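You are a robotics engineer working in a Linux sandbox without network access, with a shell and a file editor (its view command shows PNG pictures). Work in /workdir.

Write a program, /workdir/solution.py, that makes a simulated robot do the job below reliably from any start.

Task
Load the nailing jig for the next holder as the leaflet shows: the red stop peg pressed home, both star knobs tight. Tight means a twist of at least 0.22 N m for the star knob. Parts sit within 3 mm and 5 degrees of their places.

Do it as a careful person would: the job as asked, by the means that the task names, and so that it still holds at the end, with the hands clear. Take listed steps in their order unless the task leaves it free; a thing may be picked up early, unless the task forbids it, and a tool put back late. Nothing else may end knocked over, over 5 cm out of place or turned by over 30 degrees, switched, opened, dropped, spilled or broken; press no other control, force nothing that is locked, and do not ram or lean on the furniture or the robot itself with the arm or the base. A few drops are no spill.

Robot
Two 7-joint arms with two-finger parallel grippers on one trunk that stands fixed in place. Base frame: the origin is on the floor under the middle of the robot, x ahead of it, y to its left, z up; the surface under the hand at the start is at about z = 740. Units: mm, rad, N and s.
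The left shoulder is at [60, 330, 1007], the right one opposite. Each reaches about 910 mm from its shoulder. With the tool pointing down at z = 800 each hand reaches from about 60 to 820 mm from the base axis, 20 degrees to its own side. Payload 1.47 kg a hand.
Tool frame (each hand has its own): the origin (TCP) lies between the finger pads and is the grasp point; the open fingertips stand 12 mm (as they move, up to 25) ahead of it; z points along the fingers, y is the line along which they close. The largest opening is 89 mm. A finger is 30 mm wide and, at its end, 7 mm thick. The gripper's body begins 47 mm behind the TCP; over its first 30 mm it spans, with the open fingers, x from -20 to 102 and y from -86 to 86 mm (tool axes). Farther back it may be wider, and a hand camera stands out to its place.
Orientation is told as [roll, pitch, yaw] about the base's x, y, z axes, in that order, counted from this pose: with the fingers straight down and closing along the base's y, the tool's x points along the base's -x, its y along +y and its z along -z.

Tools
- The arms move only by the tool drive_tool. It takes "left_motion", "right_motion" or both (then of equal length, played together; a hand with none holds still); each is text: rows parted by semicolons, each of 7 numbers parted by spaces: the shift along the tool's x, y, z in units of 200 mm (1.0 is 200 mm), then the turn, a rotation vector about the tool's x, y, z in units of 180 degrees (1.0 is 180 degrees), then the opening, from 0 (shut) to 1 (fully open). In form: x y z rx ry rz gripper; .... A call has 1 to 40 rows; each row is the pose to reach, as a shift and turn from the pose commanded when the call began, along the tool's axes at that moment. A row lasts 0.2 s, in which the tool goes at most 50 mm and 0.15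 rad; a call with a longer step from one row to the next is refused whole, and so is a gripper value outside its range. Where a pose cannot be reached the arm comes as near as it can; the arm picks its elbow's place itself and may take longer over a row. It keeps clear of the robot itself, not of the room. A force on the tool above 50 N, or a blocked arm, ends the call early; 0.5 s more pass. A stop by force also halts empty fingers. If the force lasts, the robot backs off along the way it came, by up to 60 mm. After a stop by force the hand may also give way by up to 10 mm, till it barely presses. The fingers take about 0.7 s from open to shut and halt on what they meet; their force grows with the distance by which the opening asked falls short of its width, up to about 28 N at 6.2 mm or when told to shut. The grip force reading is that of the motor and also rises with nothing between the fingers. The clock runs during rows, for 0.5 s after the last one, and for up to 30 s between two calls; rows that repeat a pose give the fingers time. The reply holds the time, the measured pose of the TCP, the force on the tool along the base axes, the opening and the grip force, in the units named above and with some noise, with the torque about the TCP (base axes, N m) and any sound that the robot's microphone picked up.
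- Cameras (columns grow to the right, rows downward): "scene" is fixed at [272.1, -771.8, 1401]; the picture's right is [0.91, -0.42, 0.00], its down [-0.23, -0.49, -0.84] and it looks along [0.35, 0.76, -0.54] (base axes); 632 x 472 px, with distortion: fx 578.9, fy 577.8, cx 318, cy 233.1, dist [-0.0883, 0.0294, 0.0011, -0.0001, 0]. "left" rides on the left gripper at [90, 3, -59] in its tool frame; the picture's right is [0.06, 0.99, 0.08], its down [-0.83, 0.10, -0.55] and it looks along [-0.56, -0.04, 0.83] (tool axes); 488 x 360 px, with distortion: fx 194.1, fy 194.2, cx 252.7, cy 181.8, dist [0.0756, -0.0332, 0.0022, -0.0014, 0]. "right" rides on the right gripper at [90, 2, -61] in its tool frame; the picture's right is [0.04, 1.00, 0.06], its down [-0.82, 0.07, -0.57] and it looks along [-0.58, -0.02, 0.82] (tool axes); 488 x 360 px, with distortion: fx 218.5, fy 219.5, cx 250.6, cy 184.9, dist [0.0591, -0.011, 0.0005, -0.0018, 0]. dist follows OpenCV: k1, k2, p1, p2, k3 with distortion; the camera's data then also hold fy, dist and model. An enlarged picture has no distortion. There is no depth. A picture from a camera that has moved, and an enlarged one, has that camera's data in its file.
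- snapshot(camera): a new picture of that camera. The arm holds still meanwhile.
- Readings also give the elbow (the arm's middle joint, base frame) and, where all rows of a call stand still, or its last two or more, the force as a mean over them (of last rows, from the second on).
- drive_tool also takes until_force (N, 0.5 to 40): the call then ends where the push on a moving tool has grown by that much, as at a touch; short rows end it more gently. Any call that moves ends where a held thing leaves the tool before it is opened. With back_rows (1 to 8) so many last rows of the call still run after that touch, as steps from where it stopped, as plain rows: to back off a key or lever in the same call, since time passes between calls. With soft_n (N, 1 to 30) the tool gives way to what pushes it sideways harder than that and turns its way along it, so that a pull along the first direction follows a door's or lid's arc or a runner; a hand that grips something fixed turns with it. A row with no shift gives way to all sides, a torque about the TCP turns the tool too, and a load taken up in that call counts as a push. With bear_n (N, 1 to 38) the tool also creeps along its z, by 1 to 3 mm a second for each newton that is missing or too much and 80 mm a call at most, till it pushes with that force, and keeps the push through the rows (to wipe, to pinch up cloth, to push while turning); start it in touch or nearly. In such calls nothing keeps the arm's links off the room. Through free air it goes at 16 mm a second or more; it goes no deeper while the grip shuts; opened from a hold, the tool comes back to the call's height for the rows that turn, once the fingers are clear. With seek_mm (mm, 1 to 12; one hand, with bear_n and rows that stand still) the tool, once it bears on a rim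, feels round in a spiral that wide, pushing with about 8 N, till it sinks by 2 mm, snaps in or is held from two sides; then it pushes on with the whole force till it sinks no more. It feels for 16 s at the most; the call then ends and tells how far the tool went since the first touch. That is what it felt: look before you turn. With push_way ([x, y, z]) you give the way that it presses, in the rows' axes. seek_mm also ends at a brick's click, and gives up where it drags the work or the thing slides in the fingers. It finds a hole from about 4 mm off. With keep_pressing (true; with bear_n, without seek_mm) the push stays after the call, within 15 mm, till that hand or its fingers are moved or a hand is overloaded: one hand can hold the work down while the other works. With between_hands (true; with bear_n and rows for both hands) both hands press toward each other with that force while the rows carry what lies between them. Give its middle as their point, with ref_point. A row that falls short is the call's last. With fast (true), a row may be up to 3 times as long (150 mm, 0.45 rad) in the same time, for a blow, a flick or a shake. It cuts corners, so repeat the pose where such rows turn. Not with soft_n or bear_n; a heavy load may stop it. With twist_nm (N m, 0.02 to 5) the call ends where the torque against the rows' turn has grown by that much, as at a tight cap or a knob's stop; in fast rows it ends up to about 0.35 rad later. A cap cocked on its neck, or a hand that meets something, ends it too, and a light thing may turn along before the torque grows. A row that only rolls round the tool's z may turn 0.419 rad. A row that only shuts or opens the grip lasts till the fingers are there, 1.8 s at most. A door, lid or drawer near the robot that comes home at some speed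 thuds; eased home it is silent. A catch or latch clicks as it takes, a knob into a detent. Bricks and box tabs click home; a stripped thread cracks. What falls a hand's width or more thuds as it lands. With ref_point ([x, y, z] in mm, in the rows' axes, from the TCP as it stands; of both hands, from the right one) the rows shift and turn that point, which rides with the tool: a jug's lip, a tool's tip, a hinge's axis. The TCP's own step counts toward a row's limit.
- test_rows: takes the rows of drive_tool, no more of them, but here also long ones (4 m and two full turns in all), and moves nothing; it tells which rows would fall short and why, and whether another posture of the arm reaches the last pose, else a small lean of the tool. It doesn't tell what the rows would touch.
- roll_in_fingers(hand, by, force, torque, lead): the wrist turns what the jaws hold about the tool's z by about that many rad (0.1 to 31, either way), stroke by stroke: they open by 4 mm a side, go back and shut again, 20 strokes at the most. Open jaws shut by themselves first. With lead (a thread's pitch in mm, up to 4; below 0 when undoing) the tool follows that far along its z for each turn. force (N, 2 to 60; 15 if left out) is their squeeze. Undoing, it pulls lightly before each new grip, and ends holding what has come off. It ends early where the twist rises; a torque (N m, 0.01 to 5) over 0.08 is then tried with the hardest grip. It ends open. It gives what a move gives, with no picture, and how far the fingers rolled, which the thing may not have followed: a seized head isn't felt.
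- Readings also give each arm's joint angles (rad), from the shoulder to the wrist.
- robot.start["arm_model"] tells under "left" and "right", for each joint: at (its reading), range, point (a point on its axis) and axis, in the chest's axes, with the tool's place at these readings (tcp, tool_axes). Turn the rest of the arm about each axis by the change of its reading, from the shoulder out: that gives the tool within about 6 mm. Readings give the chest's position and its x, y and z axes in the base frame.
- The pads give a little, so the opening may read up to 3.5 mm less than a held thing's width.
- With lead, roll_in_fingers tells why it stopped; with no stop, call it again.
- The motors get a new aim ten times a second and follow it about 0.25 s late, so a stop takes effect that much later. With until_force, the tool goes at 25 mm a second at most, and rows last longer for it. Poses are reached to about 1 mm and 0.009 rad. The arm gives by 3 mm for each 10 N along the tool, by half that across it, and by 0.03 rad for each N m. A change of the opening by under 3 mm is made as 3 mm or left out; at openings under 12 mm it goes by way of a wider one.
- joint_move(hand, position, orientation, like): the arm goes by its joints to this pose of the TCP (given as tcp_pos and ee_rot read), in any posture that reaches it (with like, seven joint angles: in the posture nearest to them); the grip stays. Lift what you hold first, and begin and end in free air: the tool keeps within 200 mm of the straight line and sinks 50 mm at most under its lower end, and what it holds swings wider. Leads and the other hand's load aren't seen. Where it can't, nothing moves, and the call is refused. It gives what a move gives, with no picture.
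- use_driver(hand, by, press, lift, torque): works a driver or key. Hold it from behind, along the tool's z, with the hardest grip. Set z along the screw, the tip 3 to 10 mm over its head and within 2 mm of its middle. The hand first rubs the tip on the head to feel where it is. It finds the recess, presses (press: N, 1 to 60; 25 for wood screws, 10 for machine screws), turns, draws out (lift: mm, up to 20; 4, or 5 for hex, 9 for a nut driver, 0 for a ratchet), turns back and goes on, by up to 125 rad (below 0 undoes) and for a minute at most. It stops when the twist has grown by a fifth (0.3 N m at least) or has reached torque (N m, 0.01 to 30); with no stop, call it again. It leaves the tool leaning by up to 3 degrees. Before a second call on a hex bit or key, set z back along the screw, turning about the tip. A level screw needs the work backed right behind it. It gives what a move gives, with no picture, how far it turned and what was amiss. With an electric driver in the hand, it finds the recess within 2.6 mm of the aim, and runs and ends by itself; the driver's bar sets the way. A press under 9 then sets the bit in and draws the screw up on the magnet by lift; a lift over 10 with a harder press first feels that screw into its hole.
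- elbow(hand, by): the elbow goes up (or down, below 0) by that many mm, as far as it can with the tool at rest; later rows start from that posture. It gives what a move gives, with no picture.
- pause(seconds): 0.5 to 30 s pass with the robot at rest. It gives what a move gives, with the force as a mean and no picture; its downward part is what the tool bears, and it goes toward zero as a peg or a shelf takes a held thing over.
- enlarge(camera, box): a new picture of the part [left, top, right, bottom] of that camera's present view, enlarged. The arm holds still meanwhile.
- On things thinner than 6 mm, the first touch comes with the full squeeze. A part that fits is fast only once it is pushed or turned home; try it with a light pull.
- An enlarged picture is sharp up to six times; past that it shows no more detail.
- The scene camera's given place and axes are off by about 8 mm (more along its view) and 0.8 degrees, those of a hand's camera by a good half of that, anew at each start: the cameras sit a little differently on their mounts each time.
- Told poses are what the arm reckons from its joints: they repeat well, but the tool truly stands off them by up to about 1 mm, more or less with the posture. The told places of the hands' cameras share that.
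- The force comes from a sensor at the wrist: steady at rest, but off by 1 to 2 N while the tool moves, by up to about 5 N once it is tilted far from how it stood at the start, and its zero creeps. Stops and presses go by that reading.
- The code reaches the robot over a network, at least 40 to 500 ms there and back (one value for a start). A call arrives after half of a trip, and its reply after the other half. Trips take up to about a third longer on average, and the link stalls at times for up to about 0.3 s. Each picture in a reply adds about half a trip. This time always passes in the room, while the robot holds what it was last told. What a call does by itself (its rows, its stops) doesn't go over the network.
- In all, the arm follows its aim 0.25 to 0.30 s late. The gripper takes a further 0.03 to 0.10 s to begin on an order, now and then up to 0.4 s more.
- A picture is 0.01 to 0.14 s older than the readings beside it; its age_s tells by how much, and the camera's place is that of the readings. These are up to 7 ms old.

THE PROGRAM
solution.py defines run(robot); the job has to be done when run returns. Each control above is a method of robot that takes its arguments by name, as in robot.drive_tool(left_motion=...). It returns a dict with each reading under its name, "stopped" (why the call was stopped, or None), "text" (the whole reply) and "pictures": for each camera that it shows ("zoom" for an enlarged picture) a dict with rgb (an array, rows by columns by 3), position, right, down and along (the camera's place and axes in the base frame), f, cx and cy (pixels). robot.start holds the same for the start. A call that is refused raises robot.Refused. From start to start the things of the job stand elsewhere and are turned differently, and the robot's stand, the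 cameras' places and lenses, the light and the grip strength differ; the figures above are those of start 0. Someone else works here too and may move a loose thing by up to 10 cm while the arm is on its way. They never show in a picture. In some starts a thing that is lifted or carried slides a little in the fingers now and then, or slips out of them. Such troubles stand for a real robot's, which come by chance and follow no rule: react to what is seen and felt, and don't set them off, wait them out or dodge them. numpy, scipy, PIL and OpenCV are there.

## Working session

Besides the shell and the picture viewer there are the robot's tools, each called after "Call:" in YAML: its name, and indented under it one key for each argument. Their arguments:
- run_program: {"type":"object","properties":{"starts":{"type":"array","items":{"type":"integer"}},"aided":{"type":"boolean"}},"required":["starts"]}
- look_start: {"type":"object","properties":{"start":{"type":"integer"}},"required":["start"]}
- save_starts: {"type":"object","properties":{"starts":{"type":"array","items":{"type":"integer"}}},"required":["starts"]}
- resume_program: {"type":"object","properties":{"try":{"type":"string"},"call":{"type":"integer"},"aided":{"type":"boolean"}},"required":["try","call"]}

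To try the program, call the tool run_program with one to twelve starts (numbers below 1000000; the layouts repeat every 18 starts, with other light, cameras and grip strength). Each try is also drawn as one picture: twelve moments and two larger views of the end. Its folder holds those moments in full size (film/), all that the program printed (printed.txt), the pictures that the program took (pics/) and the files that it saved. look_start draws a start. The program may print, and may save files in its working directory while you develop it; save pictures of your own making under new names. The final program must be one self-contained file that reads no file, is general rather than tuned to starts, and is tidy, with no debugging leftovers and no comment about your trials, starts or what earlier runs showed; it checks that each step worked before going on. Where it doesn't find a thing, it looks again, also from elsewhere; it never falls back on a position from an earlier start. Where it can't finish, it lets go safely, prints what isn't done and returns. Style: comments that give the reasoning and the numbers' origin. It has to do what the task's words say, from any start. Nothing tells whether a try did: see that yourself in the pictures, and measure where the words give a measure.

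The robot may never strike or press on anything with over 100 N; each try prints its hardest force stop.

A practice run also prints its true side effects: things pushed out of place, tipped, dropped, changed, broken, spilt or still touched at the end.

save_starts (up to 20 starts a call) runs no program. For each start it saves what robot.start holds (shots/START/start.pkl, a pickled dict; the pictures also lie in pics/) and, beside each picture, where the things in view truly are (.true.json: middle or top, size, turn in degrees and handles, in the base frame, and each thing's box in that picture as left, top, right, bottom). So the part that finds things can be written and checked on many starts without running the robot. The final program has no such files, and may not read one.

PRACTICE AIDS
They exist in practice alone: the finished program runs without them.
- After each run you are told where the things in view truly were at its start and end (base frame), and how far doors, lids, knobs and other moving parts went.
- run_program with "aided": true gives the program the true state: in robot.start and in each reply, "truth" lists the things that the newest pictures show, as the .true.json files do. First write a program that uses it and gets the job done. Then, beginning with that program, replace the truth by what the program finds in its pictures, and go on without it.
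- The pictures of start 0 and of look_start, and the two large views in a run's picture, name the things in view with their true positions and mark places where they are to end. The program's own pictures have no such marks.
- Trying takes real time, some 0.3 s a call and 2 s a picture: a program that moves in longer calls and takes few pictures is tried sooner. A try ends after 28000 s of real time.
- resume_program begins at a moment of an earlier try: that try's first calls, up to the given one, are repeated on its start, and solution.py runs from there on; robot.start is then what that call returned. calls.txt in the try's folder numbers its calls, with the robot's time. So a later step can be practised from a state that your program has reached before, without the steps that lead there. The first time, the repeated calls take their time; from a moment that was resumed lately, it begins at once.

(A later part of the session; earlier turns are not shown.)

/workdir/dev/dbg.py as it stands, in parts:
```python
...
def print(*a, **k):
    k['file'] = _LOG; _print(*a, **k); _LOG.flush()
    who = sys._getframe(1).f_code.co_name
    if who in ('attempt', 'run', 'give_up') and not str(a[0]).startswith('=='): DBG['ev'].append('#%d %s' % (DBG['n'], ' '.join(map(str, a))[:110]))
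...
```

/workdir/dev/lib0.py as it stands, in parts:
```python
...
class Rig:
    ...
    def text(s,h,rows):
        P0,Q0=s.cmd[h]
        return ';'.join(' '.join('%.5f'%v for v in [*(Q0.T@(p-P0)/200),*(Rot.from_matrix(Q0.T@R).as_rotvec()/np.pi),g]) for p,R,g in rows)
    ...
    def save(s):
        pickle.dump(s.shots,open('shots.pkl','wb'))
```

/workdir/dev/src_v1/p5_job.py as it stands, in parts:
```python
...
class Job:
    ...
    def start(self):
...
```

```bash
cd /workdir/dev; cat src/p6_bench.py
```

```text
# --------------------------------------------------------------------------
# Moving about the table, and finding what is on it
# --------------------------------------------------------------------------
SEEN = 0.35     # support for a thing that is there is 0.5 to 0.9, for chance edges up to 0.3
IN_SLOT = spread([2, 0.7, 0.7], [2, 0.5, 0.3])     # a slat in the rack can slide lengthwise and lean


class Bench:
    """The two arms and what they know of the things on the table."""

    def __init__(self, robot):
        readings = dict(robot.start)
        self.arms = self.left, self.right = [Arm(robot, readings, side) for side in ("left", "right")]
        self.jig = self.leaflet = None
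        self.anchor = None                 # the jig's pose as it was measured while empty
        self.seated = {}                   # name: the body in that seat
        self.loose = []                    # parts that lie about, and the rack and the peg's block
        self.missed = {}                   # kind: the body as it was last known
        self.failures = 0                  # in the step at hand

    @property
    def scale(self):
        return self.jig.scale

    @property
    def table(self):
        return self.jig.pose[2, 3] - PLATE_THICK * self.scale

    def body(self, kind, pose):
        return Body(SHAPES[kind], pose, self.scale)

    def lying(self, kind):
        """The loose bodies of this kind that are known."""
        return [body for body in self.loose if body.kind == kind]

    def waiting(self, kind):
        """The seats for this kind that are still empty."""
        return [part for part in PARTS if part.kind == kind and part.name not in self.seated]

    def things(self, but=None):
        """All that is known to stand on the table."""
        return [body for body in (self.jig, *self.seated.values(), *self.loose) if body not in (None, but)]

    def room(self, but=None):
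        """What the hands must keep off."""
        points = [self.leaflet.surface(2.5)] + [thing.surface(1.5) for thing in self.things(but)]
        return Obstacles(np.concatenate(points), [shift(0, 0, self.table), self.left.wall])

    def on_jig(self, body):
        """Whether any of it is over the seats, which span 200 by 140 mm of the plate."""
        return np.all(np.abs(apply(inv(self.jig.pose), body.surface(4.0))[:, :2]) < (100, 70), axis=1).any()

    # ---- moving ----
    def other(self, arm):
        return self.arms[arm is self.left]

    def headroom(self, arm, tool):
        """By how much the hand and its load pass over all things at this pose. Until the table is
        measured it is taken 20 mm higher than the task tells."""
        return apply(tool, arm.bulk())[:, 2].min() - (self.table if self.jig else 760.0) - OVER_ALL

    def aloft(self, arm, tool, extra=0.0):
        """The pose raised over all things; if need be, drawn in to the shoulder and off the wall."""
        tool = raised(tool, max(0.0, extra - self.headroom(arm, tool)))
        # Near the ends of the wrist's turn there is no plain posture, yet the arm may stand there.
        for aside, roll in product((0, 40), repeat=2):
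            pose = arm.drawn_in(shift(*aside * arm.wall[:3, 2]) @ tool @ turn(EZ, roll), 120)
            if pose is not None:
                return pose @ turn(EZ, -roll)
        raise Trouble("a pose is out of the %s arm's reach" % arm.side)

    def travel(self, arm, goal):
        """Up, and over to above the goal; higher if the hand would dip as its joints swing, and
        further from the wall if it would come within 25 mm of it."""
        start, extra, aside = arm.aim, 0.0, 0.0
        for _ in range(4):
            up, over = (self.aloft(arm, shift(*aside * arm.wall[:3, 2]) @ pose, extra) for pose in (start, goal))
            if aside or up[2, 3] > arm.aim[2, 3] + 2:
                arm.go(up)
            joints = arm.posture(over)
            if joints is None:
                break
            path = [arm.chain(q)[0] for q in np.linspace(arm.read("joint angles"), joints, 12)]
            dip = -min(self.headroom(arm, tool) for tool in path)
            near = 25 - min(apply(inv(arm.wall) @ tool, arm.bulk())[:, 2].min() for tool in path)
            if dip < 10 and near < 0:
                break
            extra, aside = extra + max(dip, 0), aside + (near > 0) * (near + 10)
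        if differ(arm.tool, over, 2, 1):
            arm.swing(over)
        if aside:
            arm.go(self.aloft(arm, goal), until_force=8)

    def park(self, arm):
        """Out of the other arm's way, with the camera turned to the jig."""
        goal = pointing_down(450, 250 * arm.sign, 1070, -45 * arm.sign) @ turn(EY, -28)
        if differ(arm.tool, goal, 10, 5):
            self.travel(arm, goal)

    def visit(self, arm, goal):
        """Bring this hand over the goal, with the other one out of its way."""
        self.park(self.other(arm))
        self.travel(arm, goal)

    # ---- looking ----
    def pictures(self, arm, points=None, margin=5.0, count=1):
        """Up to count views of these points, or one of all that the camera sees."""
        boxes = [[0, 0, *arm.lens["rgb"].shape[1::-1]]] if points is None else arm.boxes(points, margin, count)
        return [View(arm, self.arms, arm.call("enlarge", camera=arm.side, box=box)["pictures"]["zoom"])
                for box in boxes]

    def look(self, arm, bodies, margin, count):
        """Enlarged pictures of all that shows of these bodies."""
        outlook = Outlook(arm, self.arms)
        points = np.concatenate([outlook.visible(body, self.things(), 3.0)[1] for body in bodies])
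        return self.pictures(arm, apply(outlook.camera, points) if len(points) else None, margin, count)

    def survey(self, arm):
        """From here the camera sees the arm's half of the table and the jig; after a failure, from
        another side."""
        x, y, yaw = [(500, 200, 0), (540, 120, 20), (480, 270, -25)][self.failures % 3]
        self.visit(arm, pointing_down(x, y * arm.sign, 1060, yaw * arm.sign))

    def calibrate(self, arm):
        """Find the jig, and with it and the fingers the camera's true place on the hand; gives the
        jig as this arm reckons it, and the widest view of it."""
        self.jig, arm.fix = None, np.eye(4)
        self.survey(arm)
        own = [self.pictures(arm, apply(arm.tool, [0, s * 47, 5]), 22)[0] for s in (-1, 1)]
        fingers = own[1].fingers = own[0].fingers
        moves = arm.mount @ grid((15, 15, 24), (1, 1, 3)) @ inv(arm.mount)
        choose(own, fingers, scan(own, fingers, moves, cell=1.2), spread(3, 0.5), (), (2.5, 1.5, 1.0, 0.7))
        arm.fix = inv(arm.mount) @ inv(fingers.pose) @ arm.mount
        fingers.pose = np.eye(4)
        views = self.pictures(arm) + own
        # Its plate lies on the table, at about z = 740, and its pins are on the side away from the robot.
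        found = [(score, Body(SHAPES["jig"], pose, scale)) for scale in (0.93, 0.97, 1.01)
                 for score, pose in search(views[0], Body(SHAPES["jig"], shift(0, 0, 740 + PLATE_THICK), scale),
                                           np.arange(-120, -59, 2.0), (540, -180), (780, 180), 1)]
        jig = max(found, key=FIRST)[1]
        free = {jig: spread(10, [0.2, 0.2, 2])}
        fit(views, free, reaches=(6, 4, 3, 2), calibrate=True, spacing=2.5)
        # Seen from three sides, the mount's errors differ from those of the jig's place. One view
        # left its height and scale open by some 15 mm.
        for yaw in (0, 135, 270):
            arm.swing(pointing_down(590, 10 * arm.sign, 970, yaw * arm.sign))
            views = self.look(arm, [jig], 10, 1) + views
            fit(views, free, reaches=(16, 12, 9, 6, 4, 2.5, 1.5, 0.8), calibrate=True, spacing=2.5)
        if support(views[:3], jig) < 0.5:
            raise Trouble("the jig is not to be seen")
        self.jig = jig
        # It is screwed to the table, whose left end, 480 mm from it, stands at the wall.
        self.left.wall = self.right.wall = jig.pose @ shift(-490) @ turn(EY, 90)
        return jig, min(views, key=lambda view: view.f)

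    def sight(self, arm, body, count=2, moves=None, aside=()):
        """Look closely at a body and put its pose right; gives how well it is borne out."""
        views, others = [*self.look(arm, [body], 9 if moves is None else 20, count), *aside], self.things(body)
        moves = grid(2.4 * body.play[:3], 1.2) if moves is None else moves
        leans = leanings(body) if body.racked and aside else [np.eye(4)]
        poses = [pose for lean in leans for pose in scan(views, body, lean @ moves, others)]
        return choose(views, body, [body.pose, *poses], body.play, others)

    def size_up(self, way, body, free_side, moves=None):
        """The same for a part that the hand is about to take. A slat that is to go between the fingers
        shows edge on, which hides how far off it is; so the hand first looks from a step aside."""
        arm, here = way.arm, way.arm.aim
        if way.grip.width > 2 * SLAT_THICK:
            return self.sight(arm, body, 2, moves)
        arm.go(self.aloft(arm, here @ shift(0, np.copysign(80, here[:3, 1] @ free_side))), until_force=8)
        aside = self.look(arm, [body], 20, 1)
        arm.go(here)
        score = self.sight(arm, body, 2, moves, aside)
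        body.play = spread([2, 0.5, 2], [2, 1, 0.3])
        return score

    def reckon(self, pose):
        """Take the jig, with all that is seated in it, to stand at this pose."""
        for body in self.seated.values():
            body.pose = pose @ inv(self.jig.pose) @ body.pose
        self.jig.pose = pose

    def gauge(self, arm, body, moves, uncertain, also=()):
        """The same for a part in or over the jig, and for the jig, which each arm in each posture
        reckons to be up to 3 mm elsewhere.

        A load may hide most of the jig from its own hand. So the parked hand looks on from the side:
        wherever its camera truly is, it sees how the two stand to each other.
        """
        own = self.look(arm, [body], 10, 2) + self.look(arm, [self.jig], 6, 1)
        aside, = self.look(self.other(arm), [body, self.jig], 8, 1)
        jig, hiding, others = self.body("jig", self.anchor), [body, *self.things(self.jig)], self.things(body)
        jig.play = spread(1.5, [0.2, 0.2, 0.4])
        places = [self.anchor, *scan(own, jig, grid((4.5, 4.5, 3), 0.75), hiding, 1.0)]
        plain = choose([aside], jig, places[:1], spread(3, 0.3), hiding, (6, 4, 2.5, 1.5, 1.0)) > SEEN + 0.1
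        views, eye = own + [aside] if plain else own, inv(jig.pose) @ aside.told
        choose(own, jig, places, jig.play, hiding)
        self.reckon(jig.pose)
        aside.told, aside.play = jig.pose @ eye, spread(0.1, 0.01)
        choose(views, body, [body.pose, *also, *scan(views, body, moves, others)], uncertain, others)
        # Now both together, from each place where the hand's own camera might see the jig.
        pose, aside.play, results = body.pose, spread(3, 0.3), []
        for place in places:
            body.pose, jig.pose, aside.told, aside.slack = pose, place, place @ eye, np.eye(4)
            fit(views, {body: uncertain, jig: jig.play}, hiding)
            score = support(views, body, [jig, *hiding])
            results.append((score + support(own, jig, hiding), score, body.pose, jig.pose))
        _, score, pose, place = max(results, key=FIRST)
        self.reckon(place)
        body.pose = pose
        return score

    # ---- finding ----
    def find_leaflet(self, views):
        """Its lower edge, 4 mm over the table behind the jig, is the line of some 440 mm along which
        the pictures turn bright. It leans back by 30 degrees; to be safe it is taken steeper."""
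        images, found = [view.without([self.jig]).mean(2) for view in views], []
        for yaw in np.arange(-20, 20, 0.5):
            corner = self.jig.pose @ shift(0, 115, 4 - PLATE_THICK * self.scale) @ turn(EZ, yaw) @ shift(-360)
            tops = np.array([view.top_view(image, corner, (10, 1), (72, 120)) for view, image in zip(views, images)])
            steps = np.nansum(np.clip(tops[:, 4:] - tops[:, :-4], -30, 30), 0)
            sums = cv2.blur(steps, (44, 1), borderType=cv2.BORDER_CONSTANT)
            y, x = np.unravel_index(sums.argmax(), sums.shape)
            found.append((sums[y, x], corner @ shift(10 * x, y) @ turn(EX, -25)))
        self.leaflet = Body(SHAPES["leaflet"], max(found, key=FIRST)[1])

    def find_resting(self, arm, kind, count):
        """Find things of a kind that stand as they should on this arm's side, until count are known."""
        self.survey(arm)
        wide, known, found = self.pictures(arm), self.things(), []
        yaws = {"peg": [0.0], "knob": range(0, 60, 6), "rack": range(-180, 0, 4)}
        rest = self.body(kind, shift(0, 0, self.table + BLOCK_TOP * self.scale * (kind == "peg")))
        low, high = sorted([-120 * arm.sign, 460 * arm.sign])        # all of the table that it reaches
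        guesses = 36 if kind == "core" else 12                       # it has nearly the table's colour
        for score, pose in search(wide[0], rest, yaws.get(kind, range(-180, 180, 4)),
                                  (370, low), (830, high), guesses, known):
            body = self.body(kind, pose)
            body.play = gliding(body, EZ, 2.5, 3)
            found.append((score + choose(wide, body, [pose], body.play, known, (4, 2.5, 1.5)), body))
        found = [(self.sight(arm, body, 1), body) for _, body in sorted(found, key=FIRST)[-count - 2:]]
        least = SEEN - 0.05 if kind == "rack" else SEEN + 0.08       # slats hide a third of the rack
        for score, body in sorted(found, key=FIRST, reverse=True):
            alike = self.lying(kind)
            if score > least and len(alike) < count and all(differ(body.pose, b.pose, 20, 360) for b in alike):
                self.loose.append(body)
                if kind == "peg":
                    self.find_block(arm, body)

    def find_block(self, arm, peg):
        """The peg stands in the middle of a block; find how that is turned."""
        self.loose = [body for body in self.loose if body.kind != "block"]
        block = self.body("block", shift(*peg.pose[:2, 3], self.table))
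        block.play = gliding(block, EZ, 2, 4)
        choose(self.look(arm, [block], 15, 1), block, [block.pose @ turn(EZ, yaw) for yaw in range(0, 90, 8)],
               block.play, self.things())
        self.loose.append(block)

    def find_racked(self, arm):
        """Find the rack, and which slat stands in which slot, and which way round."""
        before, self.loose = self.loose, [body for body in self.loose if not body.racked]
        self.find_resting(arm, "rack", 1)
        if not self.lying("rack"):
            self.loose = before
            return
        rack, = self.lying("rack")
        rack.racked = True
        views = self.pictures(arm, apply(rack.pose, [(x, y, z) for x, y in oblong(90, 60) for z in (0, 90)]), 5, 2)
        for slot in (-1, 0, 1):
            results = []
            for (kind, half, taper), flip in product([("side", SIDE_HALF, SIDE_TAPER), ("face", FACE_HALF, TAPER)],
                                                     (0, 180)):
                pose = shift(0, slot * SLOT_PITCH, SLOT_FLOOR + half) @ turn(EZ, flip) @ turn(EY, taper)
                slat = self.body(kind, rack.pose @ scaled(pose @ UPRIGHT, self.scale))
                poses = [slat.pose @ lean @ shift(x) for lean in leanings(slat) for x in (0, -3, 3)]
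                results.append((choose(views, slat, poses, IN_SLOT, self.things(), (2, 1.2, 0.8)), slat))
            score, slat = max(results, key=FIRST)
            if score > SEEN and all(differ(slat.pose, other.pose, 15, 360) for other in self.lying(slat.kind)):
                slat.racked = True
                self.loose.append(slat)

    def is_there(self, arm, body, aside):
        """Look closely at a body that may lie anyhow. Its long edges fit about as well further along,
        end for end, or on those of another thing; so its ends have to show too."""
        leeway = np.ptp(body.shape.corners()[:, 0]) / 5
        views, others, poses = self.look(arm, [body], leeway, 2), self.things(), []
        for pose, yaw in product((body.pose, levelled(body.pose)), (0, 180)):
            body.pose = pose @ turn(EZ, yaw)
            poses += [body.pose, *scan(views, body, grid((leeway, 6, 6), 1.2), others, count=2)]
        score = choose(views + aside, body, poses, body.play, others)
        ends = support(views + aside, body, others, crosswise=True)
        # The views leave its distance open by some mm, but it cannot lie in the table.
        sunk, ray = self.table - body.surface(3.0)[:, 2].min(), (views[0].camera - body.pose)[:3, 3]
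        body.pose = shift(*ray * max(sunk, 0.0) / ray[2]) @ body.pose
        return score > SEEN + 0.1 and ends > SEEN - 0.05 and sunk < 6

    def scour(self, kind, spot):
        """Find a part that lies anyhow, on anything, within some 120 mm of a spot: it is where the
        pictures show depth that neither the table nor a known thing explains."""
        arm = self.left if spot[1] > 0 else self.right
        stand = np.clip(spot, (400, -430), (760, arm.wall[1, 3] - 220))      # within reach
        x, y = stand - arm.shoulder[:2]
        tool = pointing_down(*stand, self.table + 210, np.degrees(np.arctan2(y, x)) + 30 * arm.sign)
        tool = self.aloft(arm, tool @ shift(-20)) @ shift(35)
        self.visit(arm, tool)
        views = []
        for x, y in ((0, 0), (-30, 0), (0, 30), (30, 0), (0, -30)):
            arm.go(tool @ shift(x, y))
            views += self.pictures(arm, [*spot, self.table + 30], 125)
        for slat in self.lying("side") + self.lying("face"):
            if slat.racked and np.linalg.norm(slat.pose[:2, 3] - spot) < 120:      # what fell may have tipped it
                choose(views, slat, slat.pose @ leanings(slat), IN_SLOT, self.things(slat), (2, 1.2, 0.8))
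        points = relief(views, self.table + np.arange(-12.0, 150.0))
        x, y, _ = apply(inv(self.leaflet.pose), points).T
        leaflet = (np.abs(x) < 280) & (y > -3)
        points = points[(points[:, 2] > self.table + 3.5) & (self.room().tree.query(points)[0] > 4) & ~leaflet]
        body, others = self.body(kind, np.eye(4)), self.things()
        body.stray = True
        for clump in clumps(points, np.ptp(body.shape.corners(), axis=0).max() / 2, 3):
            poses = matches(clump, body, self.table, 8)
            if (poses and choose(views[:3], body, poses, spread(3, 3), others, (4, 3, 2, 1.2)) > SEEN - 0.1
                    and self.is_there(arm, body, views[1:4])):
                # As a slat topples, its top edge goes farthest.
                x, y, _ = body.pose[:3, 3] - apply(self.missed.get(kind, body).pose, -80 * EY)
                body.pose = max(body.pose @ TURNS[kind], key=lambda pose: pose[:3, 1] @ (x, y, 10))
                self.loose.append(body)
                return

    def stock(self, kind, thorough=True):
        """Look, from one place after another, until all loose parts of this kind are known."""
        last, count = self.missed.get(kind, self.jig), len(self.waiting(kind))
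        arms = self.arms if kind in ("side", "face", "peg") else self.arms[::-1]
        usual = [partial(self.find_racked, arm) if kind in ("side", "face")
                 else partial(self.find_resting, arm, kind, count) for arm in arms]
        # The spots cover the table within reach; the search spreads from where the part was last.
        spots = sorted([last.pose[:2, 3], *product((470, 600, 730), range(-375, 376, 150))],
                       key=lambda spot: np.linalg.norm(spot - last.pose[:2, 3]))
        anyhow = [partial(self.scour, kind, spot) for spot in spots if thorough]
        for look in anyhow[:3] + usual + anyhow[3:] if last.stray else usual + anyhow:
            if len(self.lying(kind)) < count:
                look()
        return len(self.lying(kind)) >= count
```

```bash
cd /workdir/runs; for d in 0[3-5]*; do n=$(grep -c "not to be found" $d/printed.txt 2>/dev/null); if [ "${n:-0}" -gt 0 ]; then echo "$d $n $(grep -E 'The jig is loaded|Not done' $d/printed.txt | cut -c1-60)"; fi; done; cat /workdir/dev/dbg.py; cat /workdir/dev/lg.sh; cat /workdir/dev/st.py
```

```text
030_start50 1 steps 3 calls 1828 cpu 488 | #91 SLIP at [706.  91. 955.] | 
031_start57 1 steps 10 calls 1534 cpu 785 | DROP face | #194 SLIP at [618.
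044_start99 1 steps 3 calls 1528 cpu 499 | DROP side | #101 SLIP at [654. 
046_start85 1 steps 3 calls 2216 cpu 858 | DROP side | #103 SLIP at [618. 
052_start161 11 Not done: seat the stop peg; press the stop peg home; seat t


# ================= development only =================
import pickle, time, os, sys, traceback, json
from PIL import Image
np.set_printoptions(precision=2, suppress=True, linewidth=200)
DBG = dict(n=0, k=0, rgbs=[], truth=None, last=None, ev=[])
_print = print
_LOG = open('log.txt', 'w')
def print(*a, **k):
    k['file'] = _LOG; _print(*a, **k); _LOG.flush()
    who = sys._getframe(1).f_code.co_name
    if who in ('attempt', 'run', 'give_up') and not str(a[0]).startswith('=='): DBG['ev'].append('#%d %s' % (DBG['n'], ' '.join(map(str, a))[:110]))
_call = Arm.call
def _dcall(self, name, **kw):
    DBG['n'] += 1
    try: r = _call(self, name, **kw)
    except Exception as e:
        if isinstance(e, Trouble): DBG['ev'].append('#%d SLIP at %s' % (DBG['n'], self.tool[:3, 3].round()))
        print('   #%d RAISED' % DBG['n'], name, kw.get('position'), self.tool[:3, 3], e); raise
    if r.get('truth'): DBG['truth'] = r['truth']
    if name not in ('enlarge', 'snapshot'):
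        ex = [l for l in r['text'].split('\n') if not l.startswith(('left_', 'right_', 'chest', 'time', 'left joints', 'right joints', 'truth'))]
        f = sys._getframe(1); who = []
        while f and len(who) < 4:
            who.append(f.f_code.co_name); f = f.f_back
        T = self.tool
        if 'leant' in r['text']: DBG['ev'].append('#%d LEANT' % DBG['n'])
        if 'left the tool' in r['text']: DBG['ev'].append('#%d SLIP at %s' % (DBG['n'], T[:3, 3].round()))
        print('   #%d t%.0f %s %s' % (DBG['n'], r['time'], self.side[0], '<'.join(who)), T[:3, 3].round(1), 'yaw %.1f tilt %.1f' % (yaw_of(T @ DOWN), tilt_of(T)), 'F', self.read('ft_force'), 'M', self.read('moment'), 'op', self.opening, 'gf', float(self.read('gripper_force')),
              {k: v for k, v in kw.items() if not k.endswith('motion') and k not in ('hand', 'position', 'orientation', 'like')} or '', ' | '.join(ex).replace('the force on the tool changed by as much as was asked; the commanded pose now lies on the row\'s line, as far along as the tool got', 'TOUCH'))
    return r
Arm.call = _dcall
def _kind(b):
    return next((k for k, s in SHAPES.items() if s is b.shape), 'fingers')
def _draw(views, bodies, others, tag):
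    ims = []
    for v in views[:4]:
        im = np.ascontiguousarray((255 * (v.rgb / 255) ** .8).astype(np.uint8))
        for b in bodies:
            for p in v.visible(b, [*bodies, *others], 2.5)[2]:
                cv2.circle(im, (int(p[0] * 16), int(p[1] * 16)), 7, (0, 255, 255), -1, cv2.LINE_AA, 4)
        ims.append(im[::-1, ::-1])
    DBG['k'] += 1
    os.makedirs('ov', exist_ok=True)
    name = 'ov/%03d_%s.jpg' % (DBG['n'], tag)
    Image.fromarray(np.concatenate(ims, 1)).save(name, quality=88)
    return name
def _world(b):
    return (b.arm.tool @ b.pose) if b.arm else b.pose
_choose = choose
def choose(views, body, poses, uncertain, others=(), *a, **k):
    p0 = body.pose
    who = sys._getframe(1).f_code.co_name
    if who == 'gauge':
        who = DBG['who']
        if body.kind == 'jig':
            s = _choose(views, body, poses, uncertain, others, *a, **k)
            print('  fit #%d gauge jig %.2f' % (DBG['n'], s), 'at', body.pose[:3, 3].round(1), 'yaw %.2f' % yaw_of(body.pose))
            return s
    if who not in ('find_resting', 'find_racked', 'calibrate', 'scour', 'find_block') and CFG.get('dump', 1):
        os.makedirs('dump', exist_ok=True); DBG['rgbs'] = [id(v.rgb) for v in views]
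        _P(open('dump/%03d_%s_%s.pkl' % (DBG['n'], who, _kind(body)), 'wb')).dump(dict(views=views, body=body, poses=poses, uncertain=uncertain, others=list(others), a=a, k=k))
    s = _choose(views, body, poses, uncertain, others, *a, **k)
    if who not in ('find_resting', '<listcomp>') and not (who in ('find_racked', 'scour') and s < .3):
        d = six_of(inv(p0) @ body.pose); W = _world(body)
        print('  see #%d %s %s %.2f' % (DBG['n'], who, _kind(body), s), 'at', W[:3, 3].round(1), 'yaw %.1f' % yaw_of(W), 'moved', d[:3], np.degrees(d[3:]), _draw(views, [body], others, '%s_%s_%d' % (who, _kind(body), DBG['k'])))
        DBG.setdefault('log', []).append((DBG['n'], who, _kind(body), s))
    return s
_fit = fit
def fit(views, free, others=(), *a, **k):
    p0 = {b: b.pose for b in free}
    r = _fit(views, free, others, *a, **k)
    who = sys._getframe(1).f_code.co_name
    if who not in ('choose', 'gauge'):
        for b in free:
            d = six_of(inv(p0[b]) @ b.pose); W = _world(b)
            print('  fit #%d %s %s %.2f' % (DBG['n'], who, _kind(b), support(views[:3], b, [*free, *others])), 'at', W[:3, 3].round(1), 'yaw %.2f s %.4f' % (yaw_of(W), b.scale), 'moved', d[:3], np.degrees(d[3:]))
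        if who != 'gauge': _draw(views, list(free), others, '%s_fit' % who)
    return r

class _P(pickle.Pickler):
    def persistent_id(self, o):
        if isinstance(o, Shape):
            for k, s in SHAPES.items():
                if s is o: return 'S:' + k
        if o is DBG['robot']: return 'robot'
        if isinstance(o, type) and o.__name__ in ('Job', 'Arm', 'Body', 'Shape', 'Part', 'View', 'Bench', 'Grip', 'Way'): return 'C:' + o.__name__
        if isinstance(o, np.ndarray) and o.ndim == 3 and o.shape[0] >= 360 and o.shape[2] == 3:
            if o.dtype != np.uint8: return 'none'
            return ('png', cv2.imencode('.jpg', o, [cv2.IMWRITE_JPEG_QUALITY, 99, cv2.IMWRITE_JPEG_SAMPLING_FACTOR, cv2.IMWRITE_JPEG_SAMPLING_FACTOR_444])[1].tobytes()) if id(o) in DBG['rgbs'] else ('zeros', o.shape)
class _U(pickle.Unpickler):
    def persistent_load(self, p):
        if p == 'none': return None
        if isinstance(p, tuple): return np.zeros(p[1], np.uint8) if p[0] == 'zeros' else cv2.imdecode(np.frombuffer(p[1], np.uint8), 1)
        return DBG['robot'] if p == 'robot' else SHAPES[p[2:]] if p[0] == 'S' else globals()[p[2:]]
_attempt = Job.attempt
class _Stop(Exception): pass
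_NAMES = ['find the jig', 'seat the core', 'seat the far side slat', 'seat the near side slat', 'seat the face slat', 'seat the stop peg', 'press the stop peg home', 'seat the nail guide', 'seat the left knob', 'tighten the left knob', 'seat the right knob', 'tighten the right knob', 'try the left knob again', 'try the right knob again']
def _dattempt(self, name, step):
    if name in _NAMES:
        k = _NAMES.index(name)
        print('== step', k, name, 'call #%d' % DBG['n'], 'cpu %.0f' % time.process_time())
        DBG['rgbs'] = []
        try: _P(open('ck%d_%d.pkl' % (k, DBG['n']), 'wb')).dump((k, DBG['n'], self))
        except Exception as e: print('no checkpoint', e)
        if k >= CFG.get('until', 99): raise _Stop
        DBG['step'] = k
    return _attempt(self, name, step)
Job.attempt = _dattempt
_gauge = Job.gauge
def _dgauge(self, arm, body, *a):
    DBG['who'] = sys._getframe(1).f_code.co_name
    s = _gauge(self, arm, body, *a); d = six_of(inv(self.anchor) @ self.jig.pose)
    print('  GAUGE #%d %s %s %s %.2f jig' % (DBG['n'], DBG['who'], _kind(body), arm.side[0], s), d[:3], np.degrees(d[3:]), 'body', _world(body)[:3, 3].round(1))
    return s
Job.gauge = _dgauge
_examine = Job.examine
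def _dexamine(self, arm, part):
    r = _examine(self, arm, part)
    print('  EXAMINE #%d' % DBG['n'], part.name, r and (r[0], '%.1f' % r[1]))
    DBG.setdefault('ex', []).append('%s %.2f/' % (part.name[:6], DBG['log'][-1][3]) + ('%.1f/%.1f' % (np.linalg.norm(r[0]), r[1]) if r else 'NONE'))
    return r
Job.examine = _dexamine
def _logway(name):
    f = getattr(Ways, name)
    def g(self, *a):
        t = time.process_time(); r = f(self, *a); w = r if name == 'placing' else r[1]
        if sys._getframe(1).f_code.co_name in ('fetch', 'load', 'clear_jig') or name in ('straight', 'roundabout'):
            print('  WAY', name, w and (w.arm.side, 'cost %.1f' % w.grip.cost, 'w %.1f op %.1f' % (w.grip.width, w.opening), 'tips', apply(w.grip.tool, [0, 0, tip_ahead(w.grip.width)]).round(1), 'tilt %.0f yaw %.0f' % (tilt_of(w.pose @ w.grip.tool), yaw_of(w.pose @ w.grip.tool @ DOWN))), 'cpu %.1f' % (time.process_time() - t))
        return r
    setattr(Ways, name, g)
for _n in ('straight', 'roundabout', 'placing', 'passing'): _logway(_n)
_relief = relief
def relief(views, heights):
    os.makedirs('dump', exist_ok=True); DBG['rgbs'] = [id(v.rgb) for v in views]
    L = sys._getframe(1).f_locals
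    _P(open('dump/%03d_relief_%s.pkl' % (DBG['n'], L['kind']), 'wb')).dump(dict(views=views, heights=heights, job=L['self'], kind=L['kind']))
    return _relief(views, heights)
exec(CFG.get('extra', ''))
def run(robot):
    DBG['robot'] = robot
    if CFG.get('resume'):
        first, DBG['n'], job = _U(open(CFG['resume'], 'rb')).load()
        job.left.readings.update(robot.start); job.__dict__.setdefault('anchor', job.jig and job.jig.pose)
    else:
        job = Job(robot)
    DBG['job'] = job
    try: (globals().get('_instead') or Job.run)(job)
    except _Stop: pass
    except Exception:
        DBG['ev'].append('CRASH ' + traceback.format_exc()[-200:]); print('==', traceback.format_exc())
    try: _P(open('ckE_%d.pkl' % DBG['n'], 'wb')).dump((99, DBG['n'], job))
    except Exception as e: print('no checkpoint', e)
    _print('steps', 14 - len(list(job.steps())), 'calls', DBG['n'], 'cpu %.0f' % time.process_time(), '|', ' | '.join(DBG['ev']))
    print('== SUMMARY steps', 14 - len(list(job.steps())), ' | '.join(DBG['ev']), '||', '; '.join(DBG.get('ex', [])))
#!/bin/bash
# lg.sh run from to : compact log between call numbers
awk -v a=$2 -v b=$3 '{ if (match($0,/#[0-9]+/)) n=substr($0,RSTART+1,RLENGTH-1)+0; if (n>=a && n<=b && $0 !~ /SUMMARY/) print }' /workdir/runs/$1*/log.txt | grep -v "^  fit.*${4:-.}" | sed -E 's/drive<//; s/<(load|attempt|<lambda>|_dattempt)//g; s/ov\/[^ ]*//; s/ +/ /g; s/\[ /[/g; s/ \]/]/g; s/\{.until_force.: ([0-9.]+)\}/uf\1/; s/stopped in row ([0-9]+) \((left|right) hand\):/r\1/; s/ M \[[^]]*\]//; s/ gf [0-9.-]+//' | cut -c1-${W:-210}
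# st.py run pattern... : stack overlays into a.png
import sys,glob,numpy as np
from PIL import Image
run=glob.glob('/workdir/runs/'+sys.argv[1]+'*')[0]
fs=[f for p in sys.argv[2:] for f in sorted(glob.glob(run+'/ov/'+p+'*'))]
ims=[Image.open(f) for f in fs]; W=1952; x=y=0; pos=[]
for i in ims:
    if x+i.width>W and x: x=0;y+=360
    pos.append((x,y)); x+=i.width
o=Image.new('RGB',(max(p[0]+i.width for p,i in zip(pos,ims)),y+360))
from PIL import ImageDraw
for p,i,f in zip(pos,ims,fs): o.paste(i,p); ImageDraw.Draw(o).text((p[0]+3,p[1]+3),f.split('/')[-1],fill=(255,255,0))
o.save('/workdir/dev/a.png'); print([f.split('/')[-1] for f in fs])
```

```bash
cd /workdir/runs/052_start161/pics; python -c "
from PIL import Image
ns=['212','215','216','226','237','258']
ims=[Image.open(n+'_zoom.png').convert('RGB').resize((488,360)) for n in ns]
o=Image.new('RGB',(488*3,720))
for i,m in enumerate(ims): o.paste(m,(488*(i%3),360*(i//3)))
o.save('/workdir/dev/a.png')"
```

```text
Traceback (most recent call last):
  File "<string>", line 4, in <module>
    ims=[Image.open(n+'_zoom.png').convert('RGB').resize((488,360)) for n in ns]
         ~~~~~~~~~~^^^^^^^^^^^^^^^
FileNotFoundError: [Errno 2] No such file or directory: '215_zoom.png'
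```

View /workdir/dev/a.png

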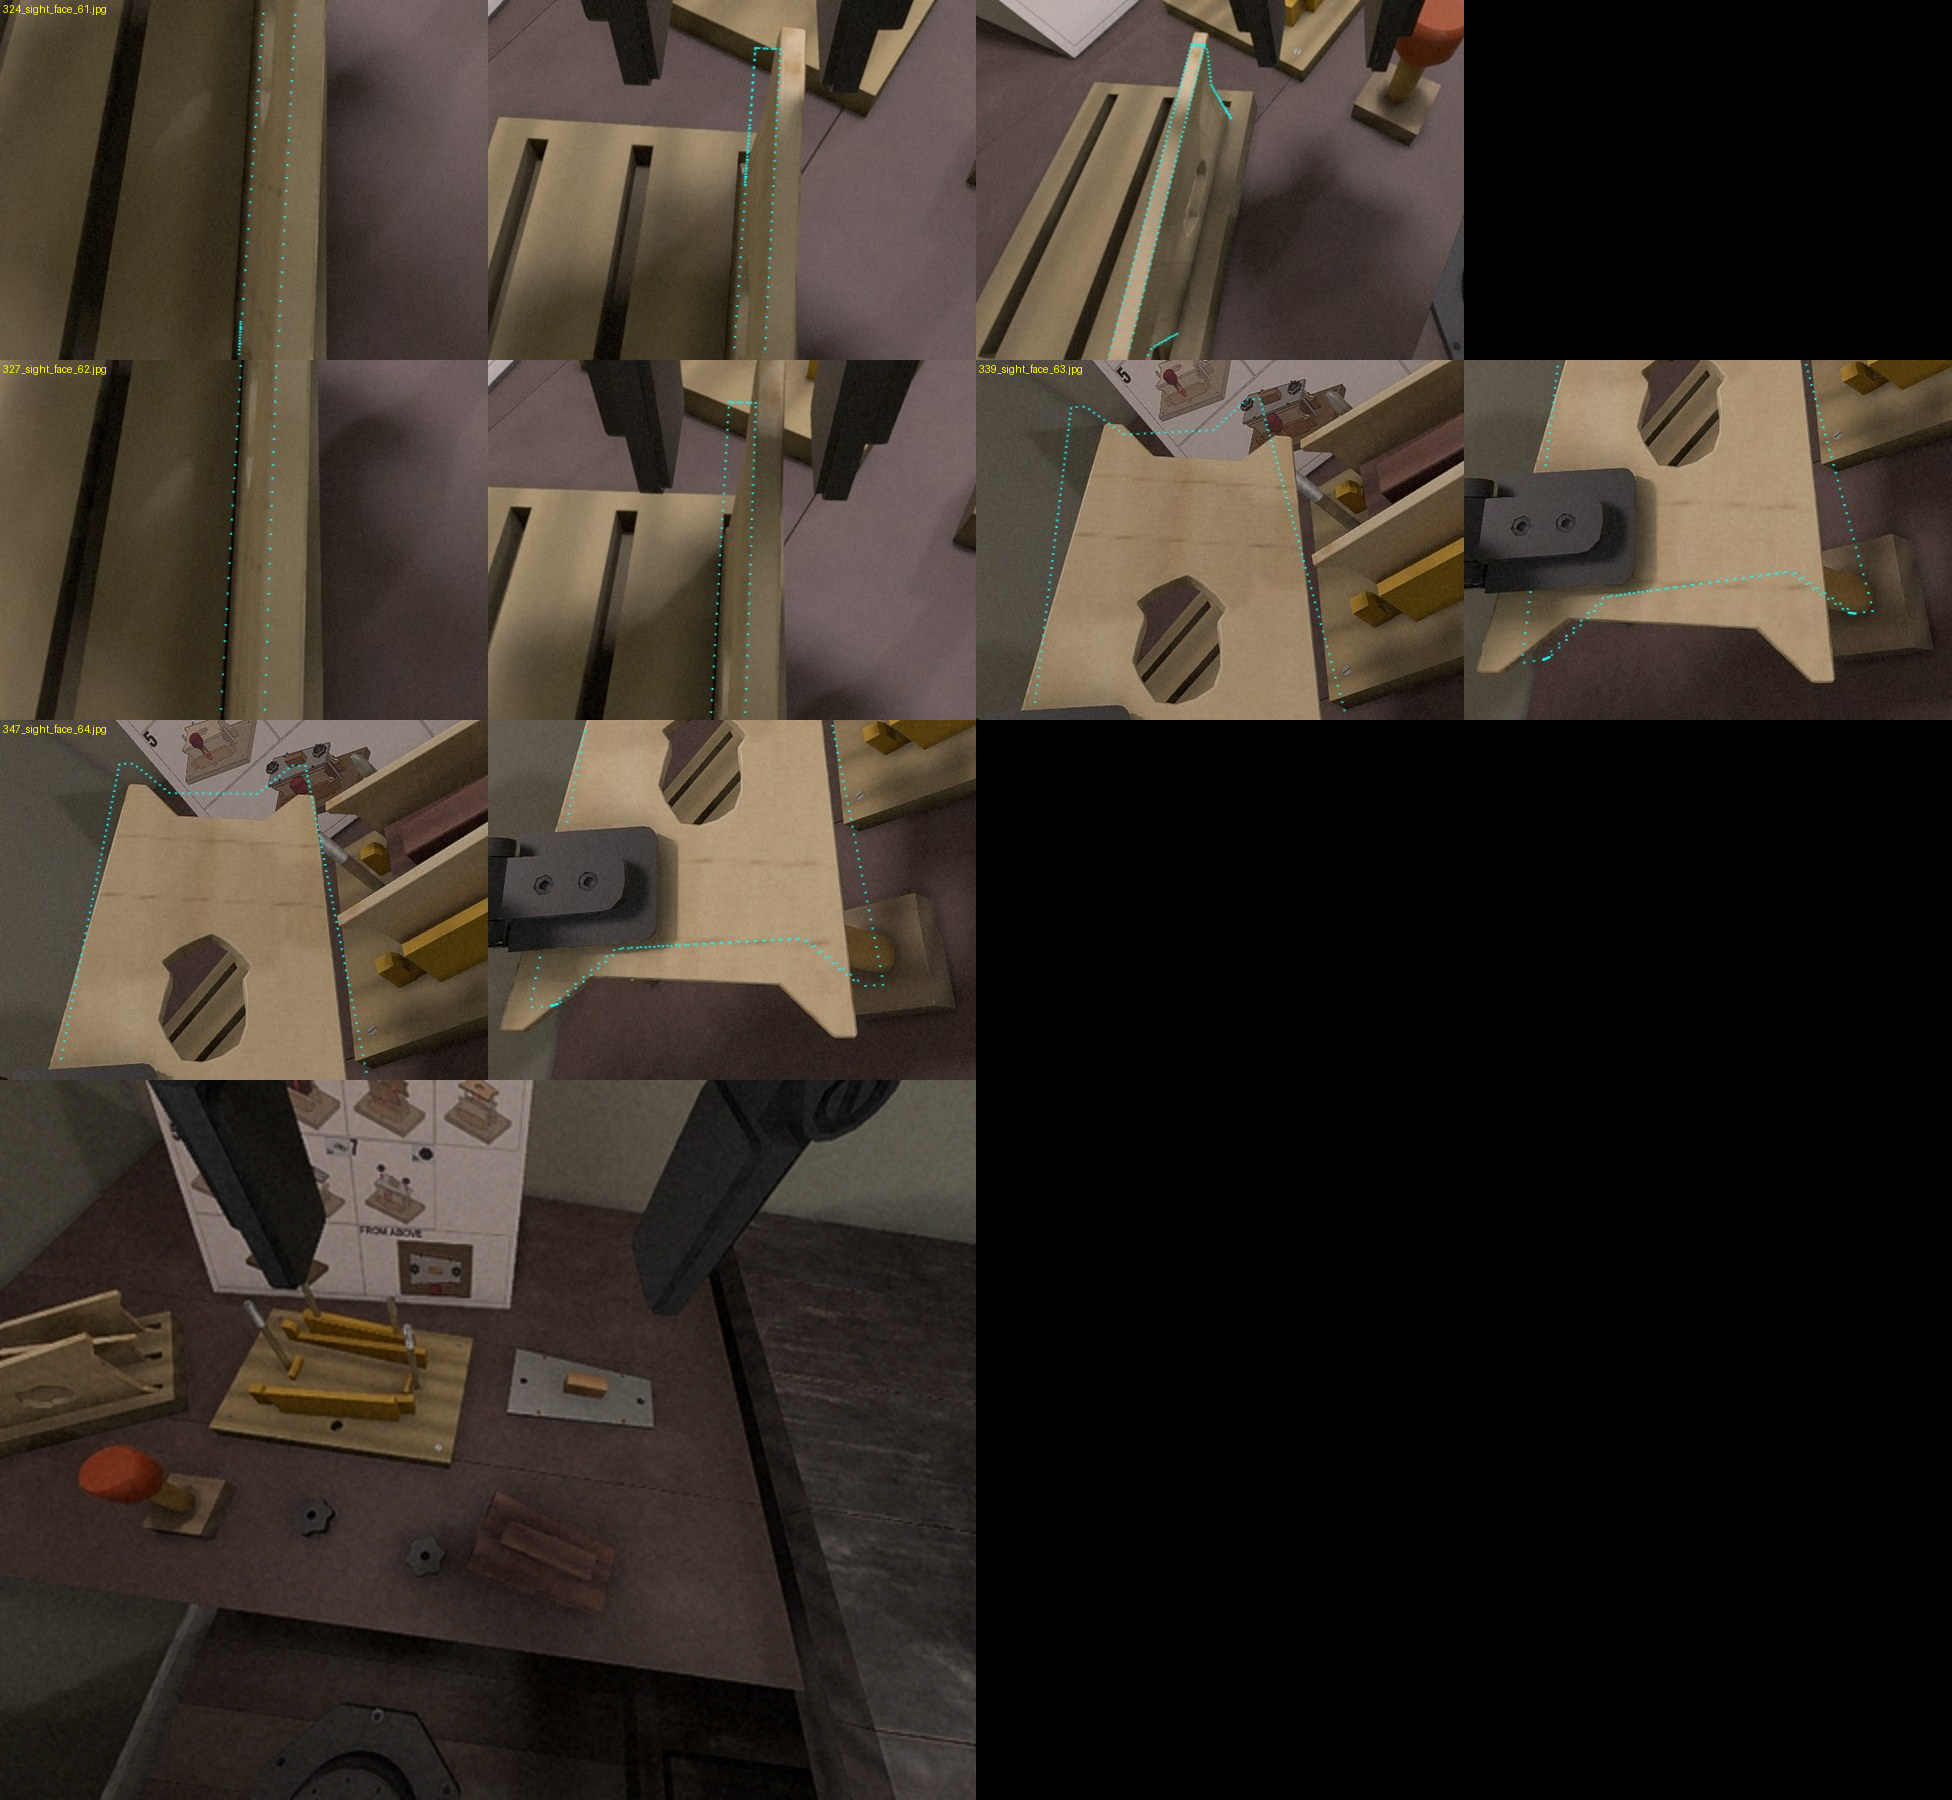

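```bash
cd /workdir/runs/052_start161/pics; python -c "
from PIL import Image, ImageDraw
import glob
fs=sorted([f for f in glob.glob('*_zoom.png') if 205<=int(f.split('_')[0])<=236], key=lambda f:int(f.split('_')[0]))[:9]
print(fs)
o=Image.new('RGB',(488*3,1080))
for i,f in enumerate(fs):
    o.paste(Image.open(f).convert('RGB').resize((488,360)).rotate(180),(488*(i%3),360*(i//3))); ImageDraw.Draw(o).text((488*(i%3)+3,360*(i//3)+3),f,fill=(255,255,0))
o.save('/workdir/dev/b161.png')"; cd /workdir/runs; for d in 0[3-5]*; do n=$(grep -c "not to be found" $d/log.txt 2>/dev/null); if [ "${n:-0}" -gt 0 ]; then echo "$d $n $(grep -o 'SUMMARY steps [0-9]*' $d/log.txt)"; fi; done
```

```text
['209_zoom.png', '210_zoom.png', '212_zoom.png', '213_zoom.png', '228_zoom.png', '229_zoom.png', '230_zoom.png', '231_zoom.png', '234_zoom.png']
030_start50 3 SUMMARY steps 3
031_start57 3 SUMMARY steps 10
044_start99 3 SUMMARY steps 3
046_start85 8 SUMMARY steps 3
```

View /workdir/dev/b161.png

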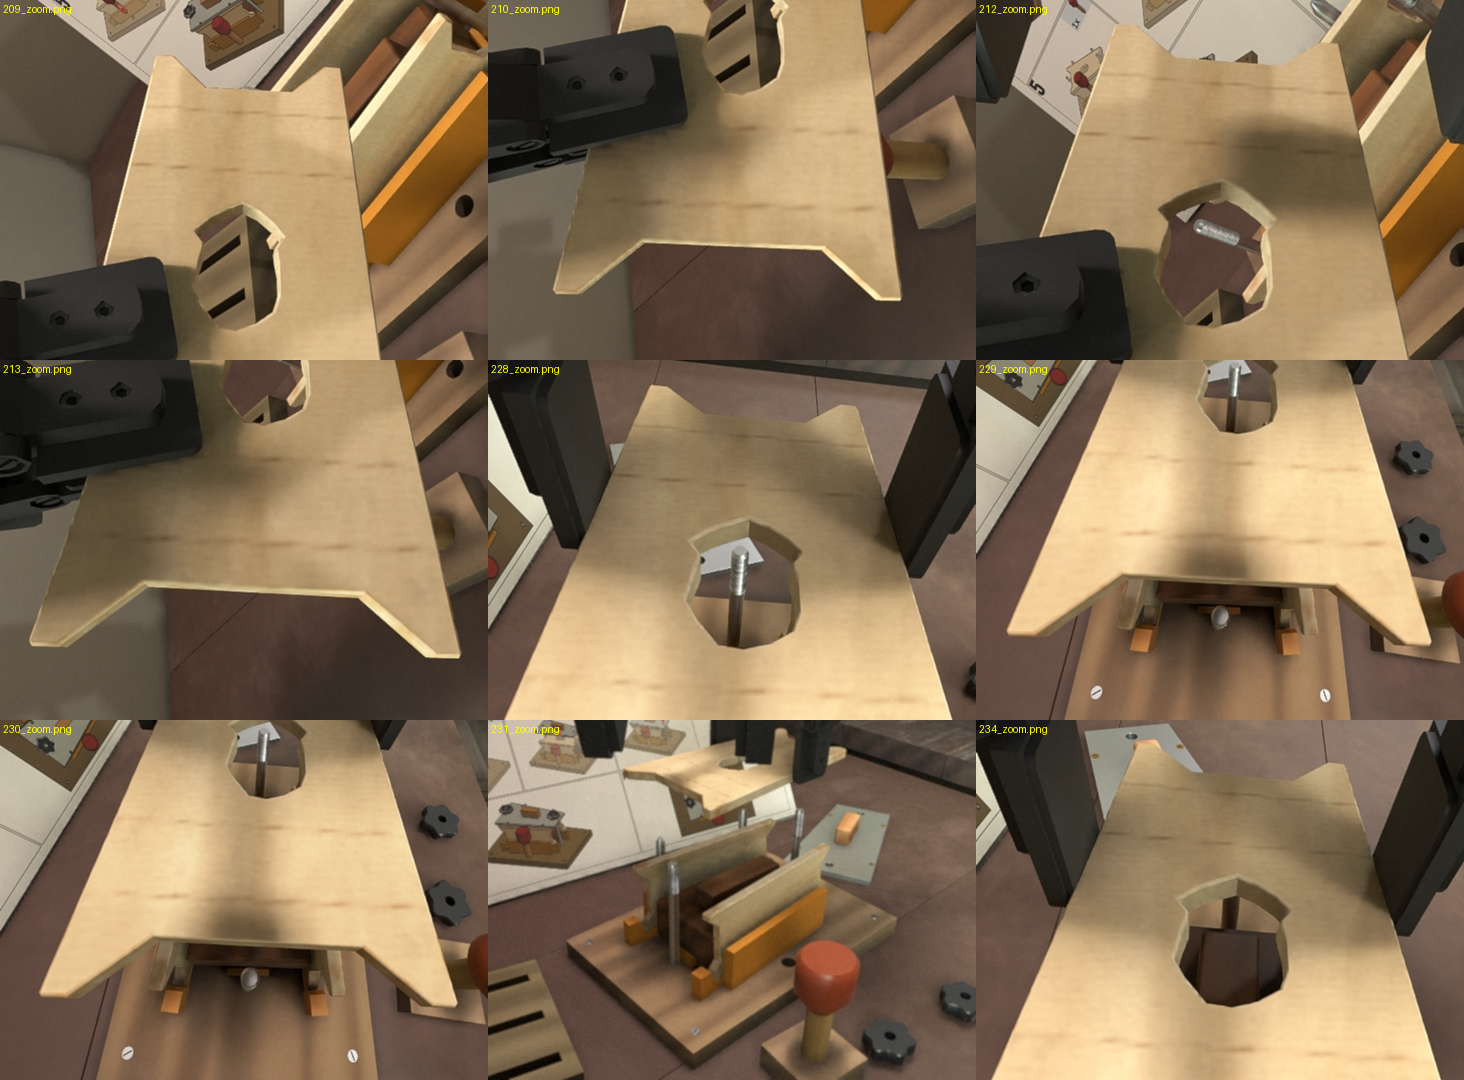

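```bash
cd /workdir; cp solution.py dev/final_v13.py; cp -r dev/src dev/src_v13; cat > solution.py <<'EOF'
def run(robot):
    print("\n".join(l for l in robot.start["text"].split("\n") if not l.startswith(("right", "chest"))))
    for k in range(4):
        r = robot.snapshot(camera="scene")
    r = robot.pause(seconds=1.0)
    print("\n".join(l for l in r["text"].split("\n") if not l.startswith(("right", "chest", "left"))))
EOF
```

```text
(no output)
```

Call:
resume_program:
  try: "052_start161"
  call: 220

```text
start 161: the program ran to its end; ended at 405 s after 5 calls; force stops 0; side effects: jg peg is still touched; picture: runs/053_start161/film.png
truly, at the start (base frame, mm): side slat middle [748.0, 257.0, 771.0], turned 75.0 degrees; side slat middle [704.0, 268.0, 771.0], turned 75.0 degrees; tapered core middle [563.0, -223.0, 769.0], turned -87.0 degrees; face slat middle [661.0, 279.0, 789.0], turned -105.0 degrees; nail guide middle [730.0, -235.0, 754.0], turned -67.0 degrees; stop peg middle [531.0, 65.0, 797.0], turned -44.0 degrees; star knob middle [507.0, 8.0, 748.0], turned -118.0 degrees; star knob middle [492.0, -73.0, 748.0], turned -142.0 degrees; peg block middle [531.0, 65.0, 751.0], turned -96.0 degrees; slat stand middle [705.0, 269.0, 752.0], turned -105.0 degrees
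truly, at the end (base frame, mm): side slat middle [710.0, 3.0, 798.0], turned -94.0 degrees; side slat middle [634.0, 2.0, 799.0], turned -85.0 degrees; tapered core middle [672.0, 3.0, 787.0], turned -90.0 degrees; face slat middle [673.0, 2.0, 835.0], turned -90.0 degrees; nail guide middle [730.0, -235.0, 754.0], turned -67.0 degrees; stop peg middle [531.0, 66.0, 837.0], turned -44.0 degrees; star knob middle [507.0, 8.0, 748.0], turned -118.0 degrees; star knob middle [492.0, -73.0, 748.0], turned -142.0 degrees; peg block middle [531.0, 65.0, 751.0], turned -96.0 degrees; slat stand middle [705.0, 269.0, 752.0], turned -105.0 degrees; leaflet middle [945.0, -37.0, 879.0], turned -99.0 degrees
time: 402.3
left_tcp_pos: [530.3, 65.5, 883.8]
left_ee_rot: [0.002, 0.002, -1.026]
left_ft_force: [-0.3, 0.0, -0.7]
left_moment: [0.01, -0.07, 0.0]
left_opening: 38.9
left_gripper_force: 27.8
left_joint angles: [0.518, 0.318, -0.005, 1.881, 0.0, 0.944, 2.628]
left_elbow: [182.8, 260.0, 1269.1]
left joints allow a turn about the tool's z of: [6.283, -0.524]
time: 404.9
```

Call:
resume_program:
  try: "052_start161"
  call: 221

```text
start 161: the program ran to its end; ended at 407 s after 5 calls; force stops 0; side effects: none; picture: runs/054_start161/film.png
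truly, at the start (base frame, mm): side slat middle [748.0, 257.0, 771.0], turned 75.0 degrees; side slat middle [704.0, 268.0, 771.0], turned 75.0 degrees; tapered core middle [563.0, -223.0, 769.0], turned -87.0 degrees; face slat middle [661.0, 279.0, 789.0], turned -105.0 degrees; nail guide middle [730.0, -235.0, 754.0], turned -67.0 degrees; stop peg middle [531.0, 65.0, 797.0], turned -44.0 degrees; star knob middle [507.0, 8.0, 748.0], turned -118.0 degrees; star knob middle [492.0, -73.0, 748.0], turned -142.0 degrees; peg block middle [531.0, 65.0, 751.0], turned -96.0 degrees; slat stand middle [705.0, 269.0, 752.0], turned -105.0 degrees
truly, at the end (base frame, mm): side slat middle [710.0, 3.0, 798.0], turned -94.0 degrees; side slat middle [634.0, 2.0, 799.0], turned -85.0 degrees; tapered core middle [672.0, 3.0, 787.0], turned -90.0 degrees; face slat middle [673.0, 2.0, 835.0], turned -90.0 degrees; nail guide middle [730.0, -235.0, 754.0], turned -67.0 degrees; stop peg middle [501.0, 67.0, 769.0], turned -101.0 degrees; star knob middle [507.0, 8.0, 748.0], turned -118.0 degrees; star knob middle [492.0, -73.0, 748.0], turned -142.0 degrees; peg block middle [531.0, 65.0, 751.0], turned -96.0 degrees; slat stand middle [705.0, 269.0, 752.0], turned -105.0 degrees; leaflet middle [945.0, -37.0, 879.0], turned -99.0 degrees
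time: 404.1
left_tcp_pos: [531.0, 65.1, 970.3]
left_ee_rot: [-0.002, 0.007, -1.026]
left_ft_force: [-0.6, 0.1, -0.1]
left_moment: [-0.02, -0.1, 0.0]
left_opening: 0.0
left_gripper_force: 19.8
left_joint angles: [0.52, 0.239, -0.007, 1.73, 0.0, 1.178, 2.628]
left_elbow: [164.8, 270.0, 1279.1]
left joints allow a turn about the tool's z of: [5.76, -0.349]
stopped in row 5 (left hand): the held thing left the tool; the commanded pose is now the measured one
time: 406.8
```

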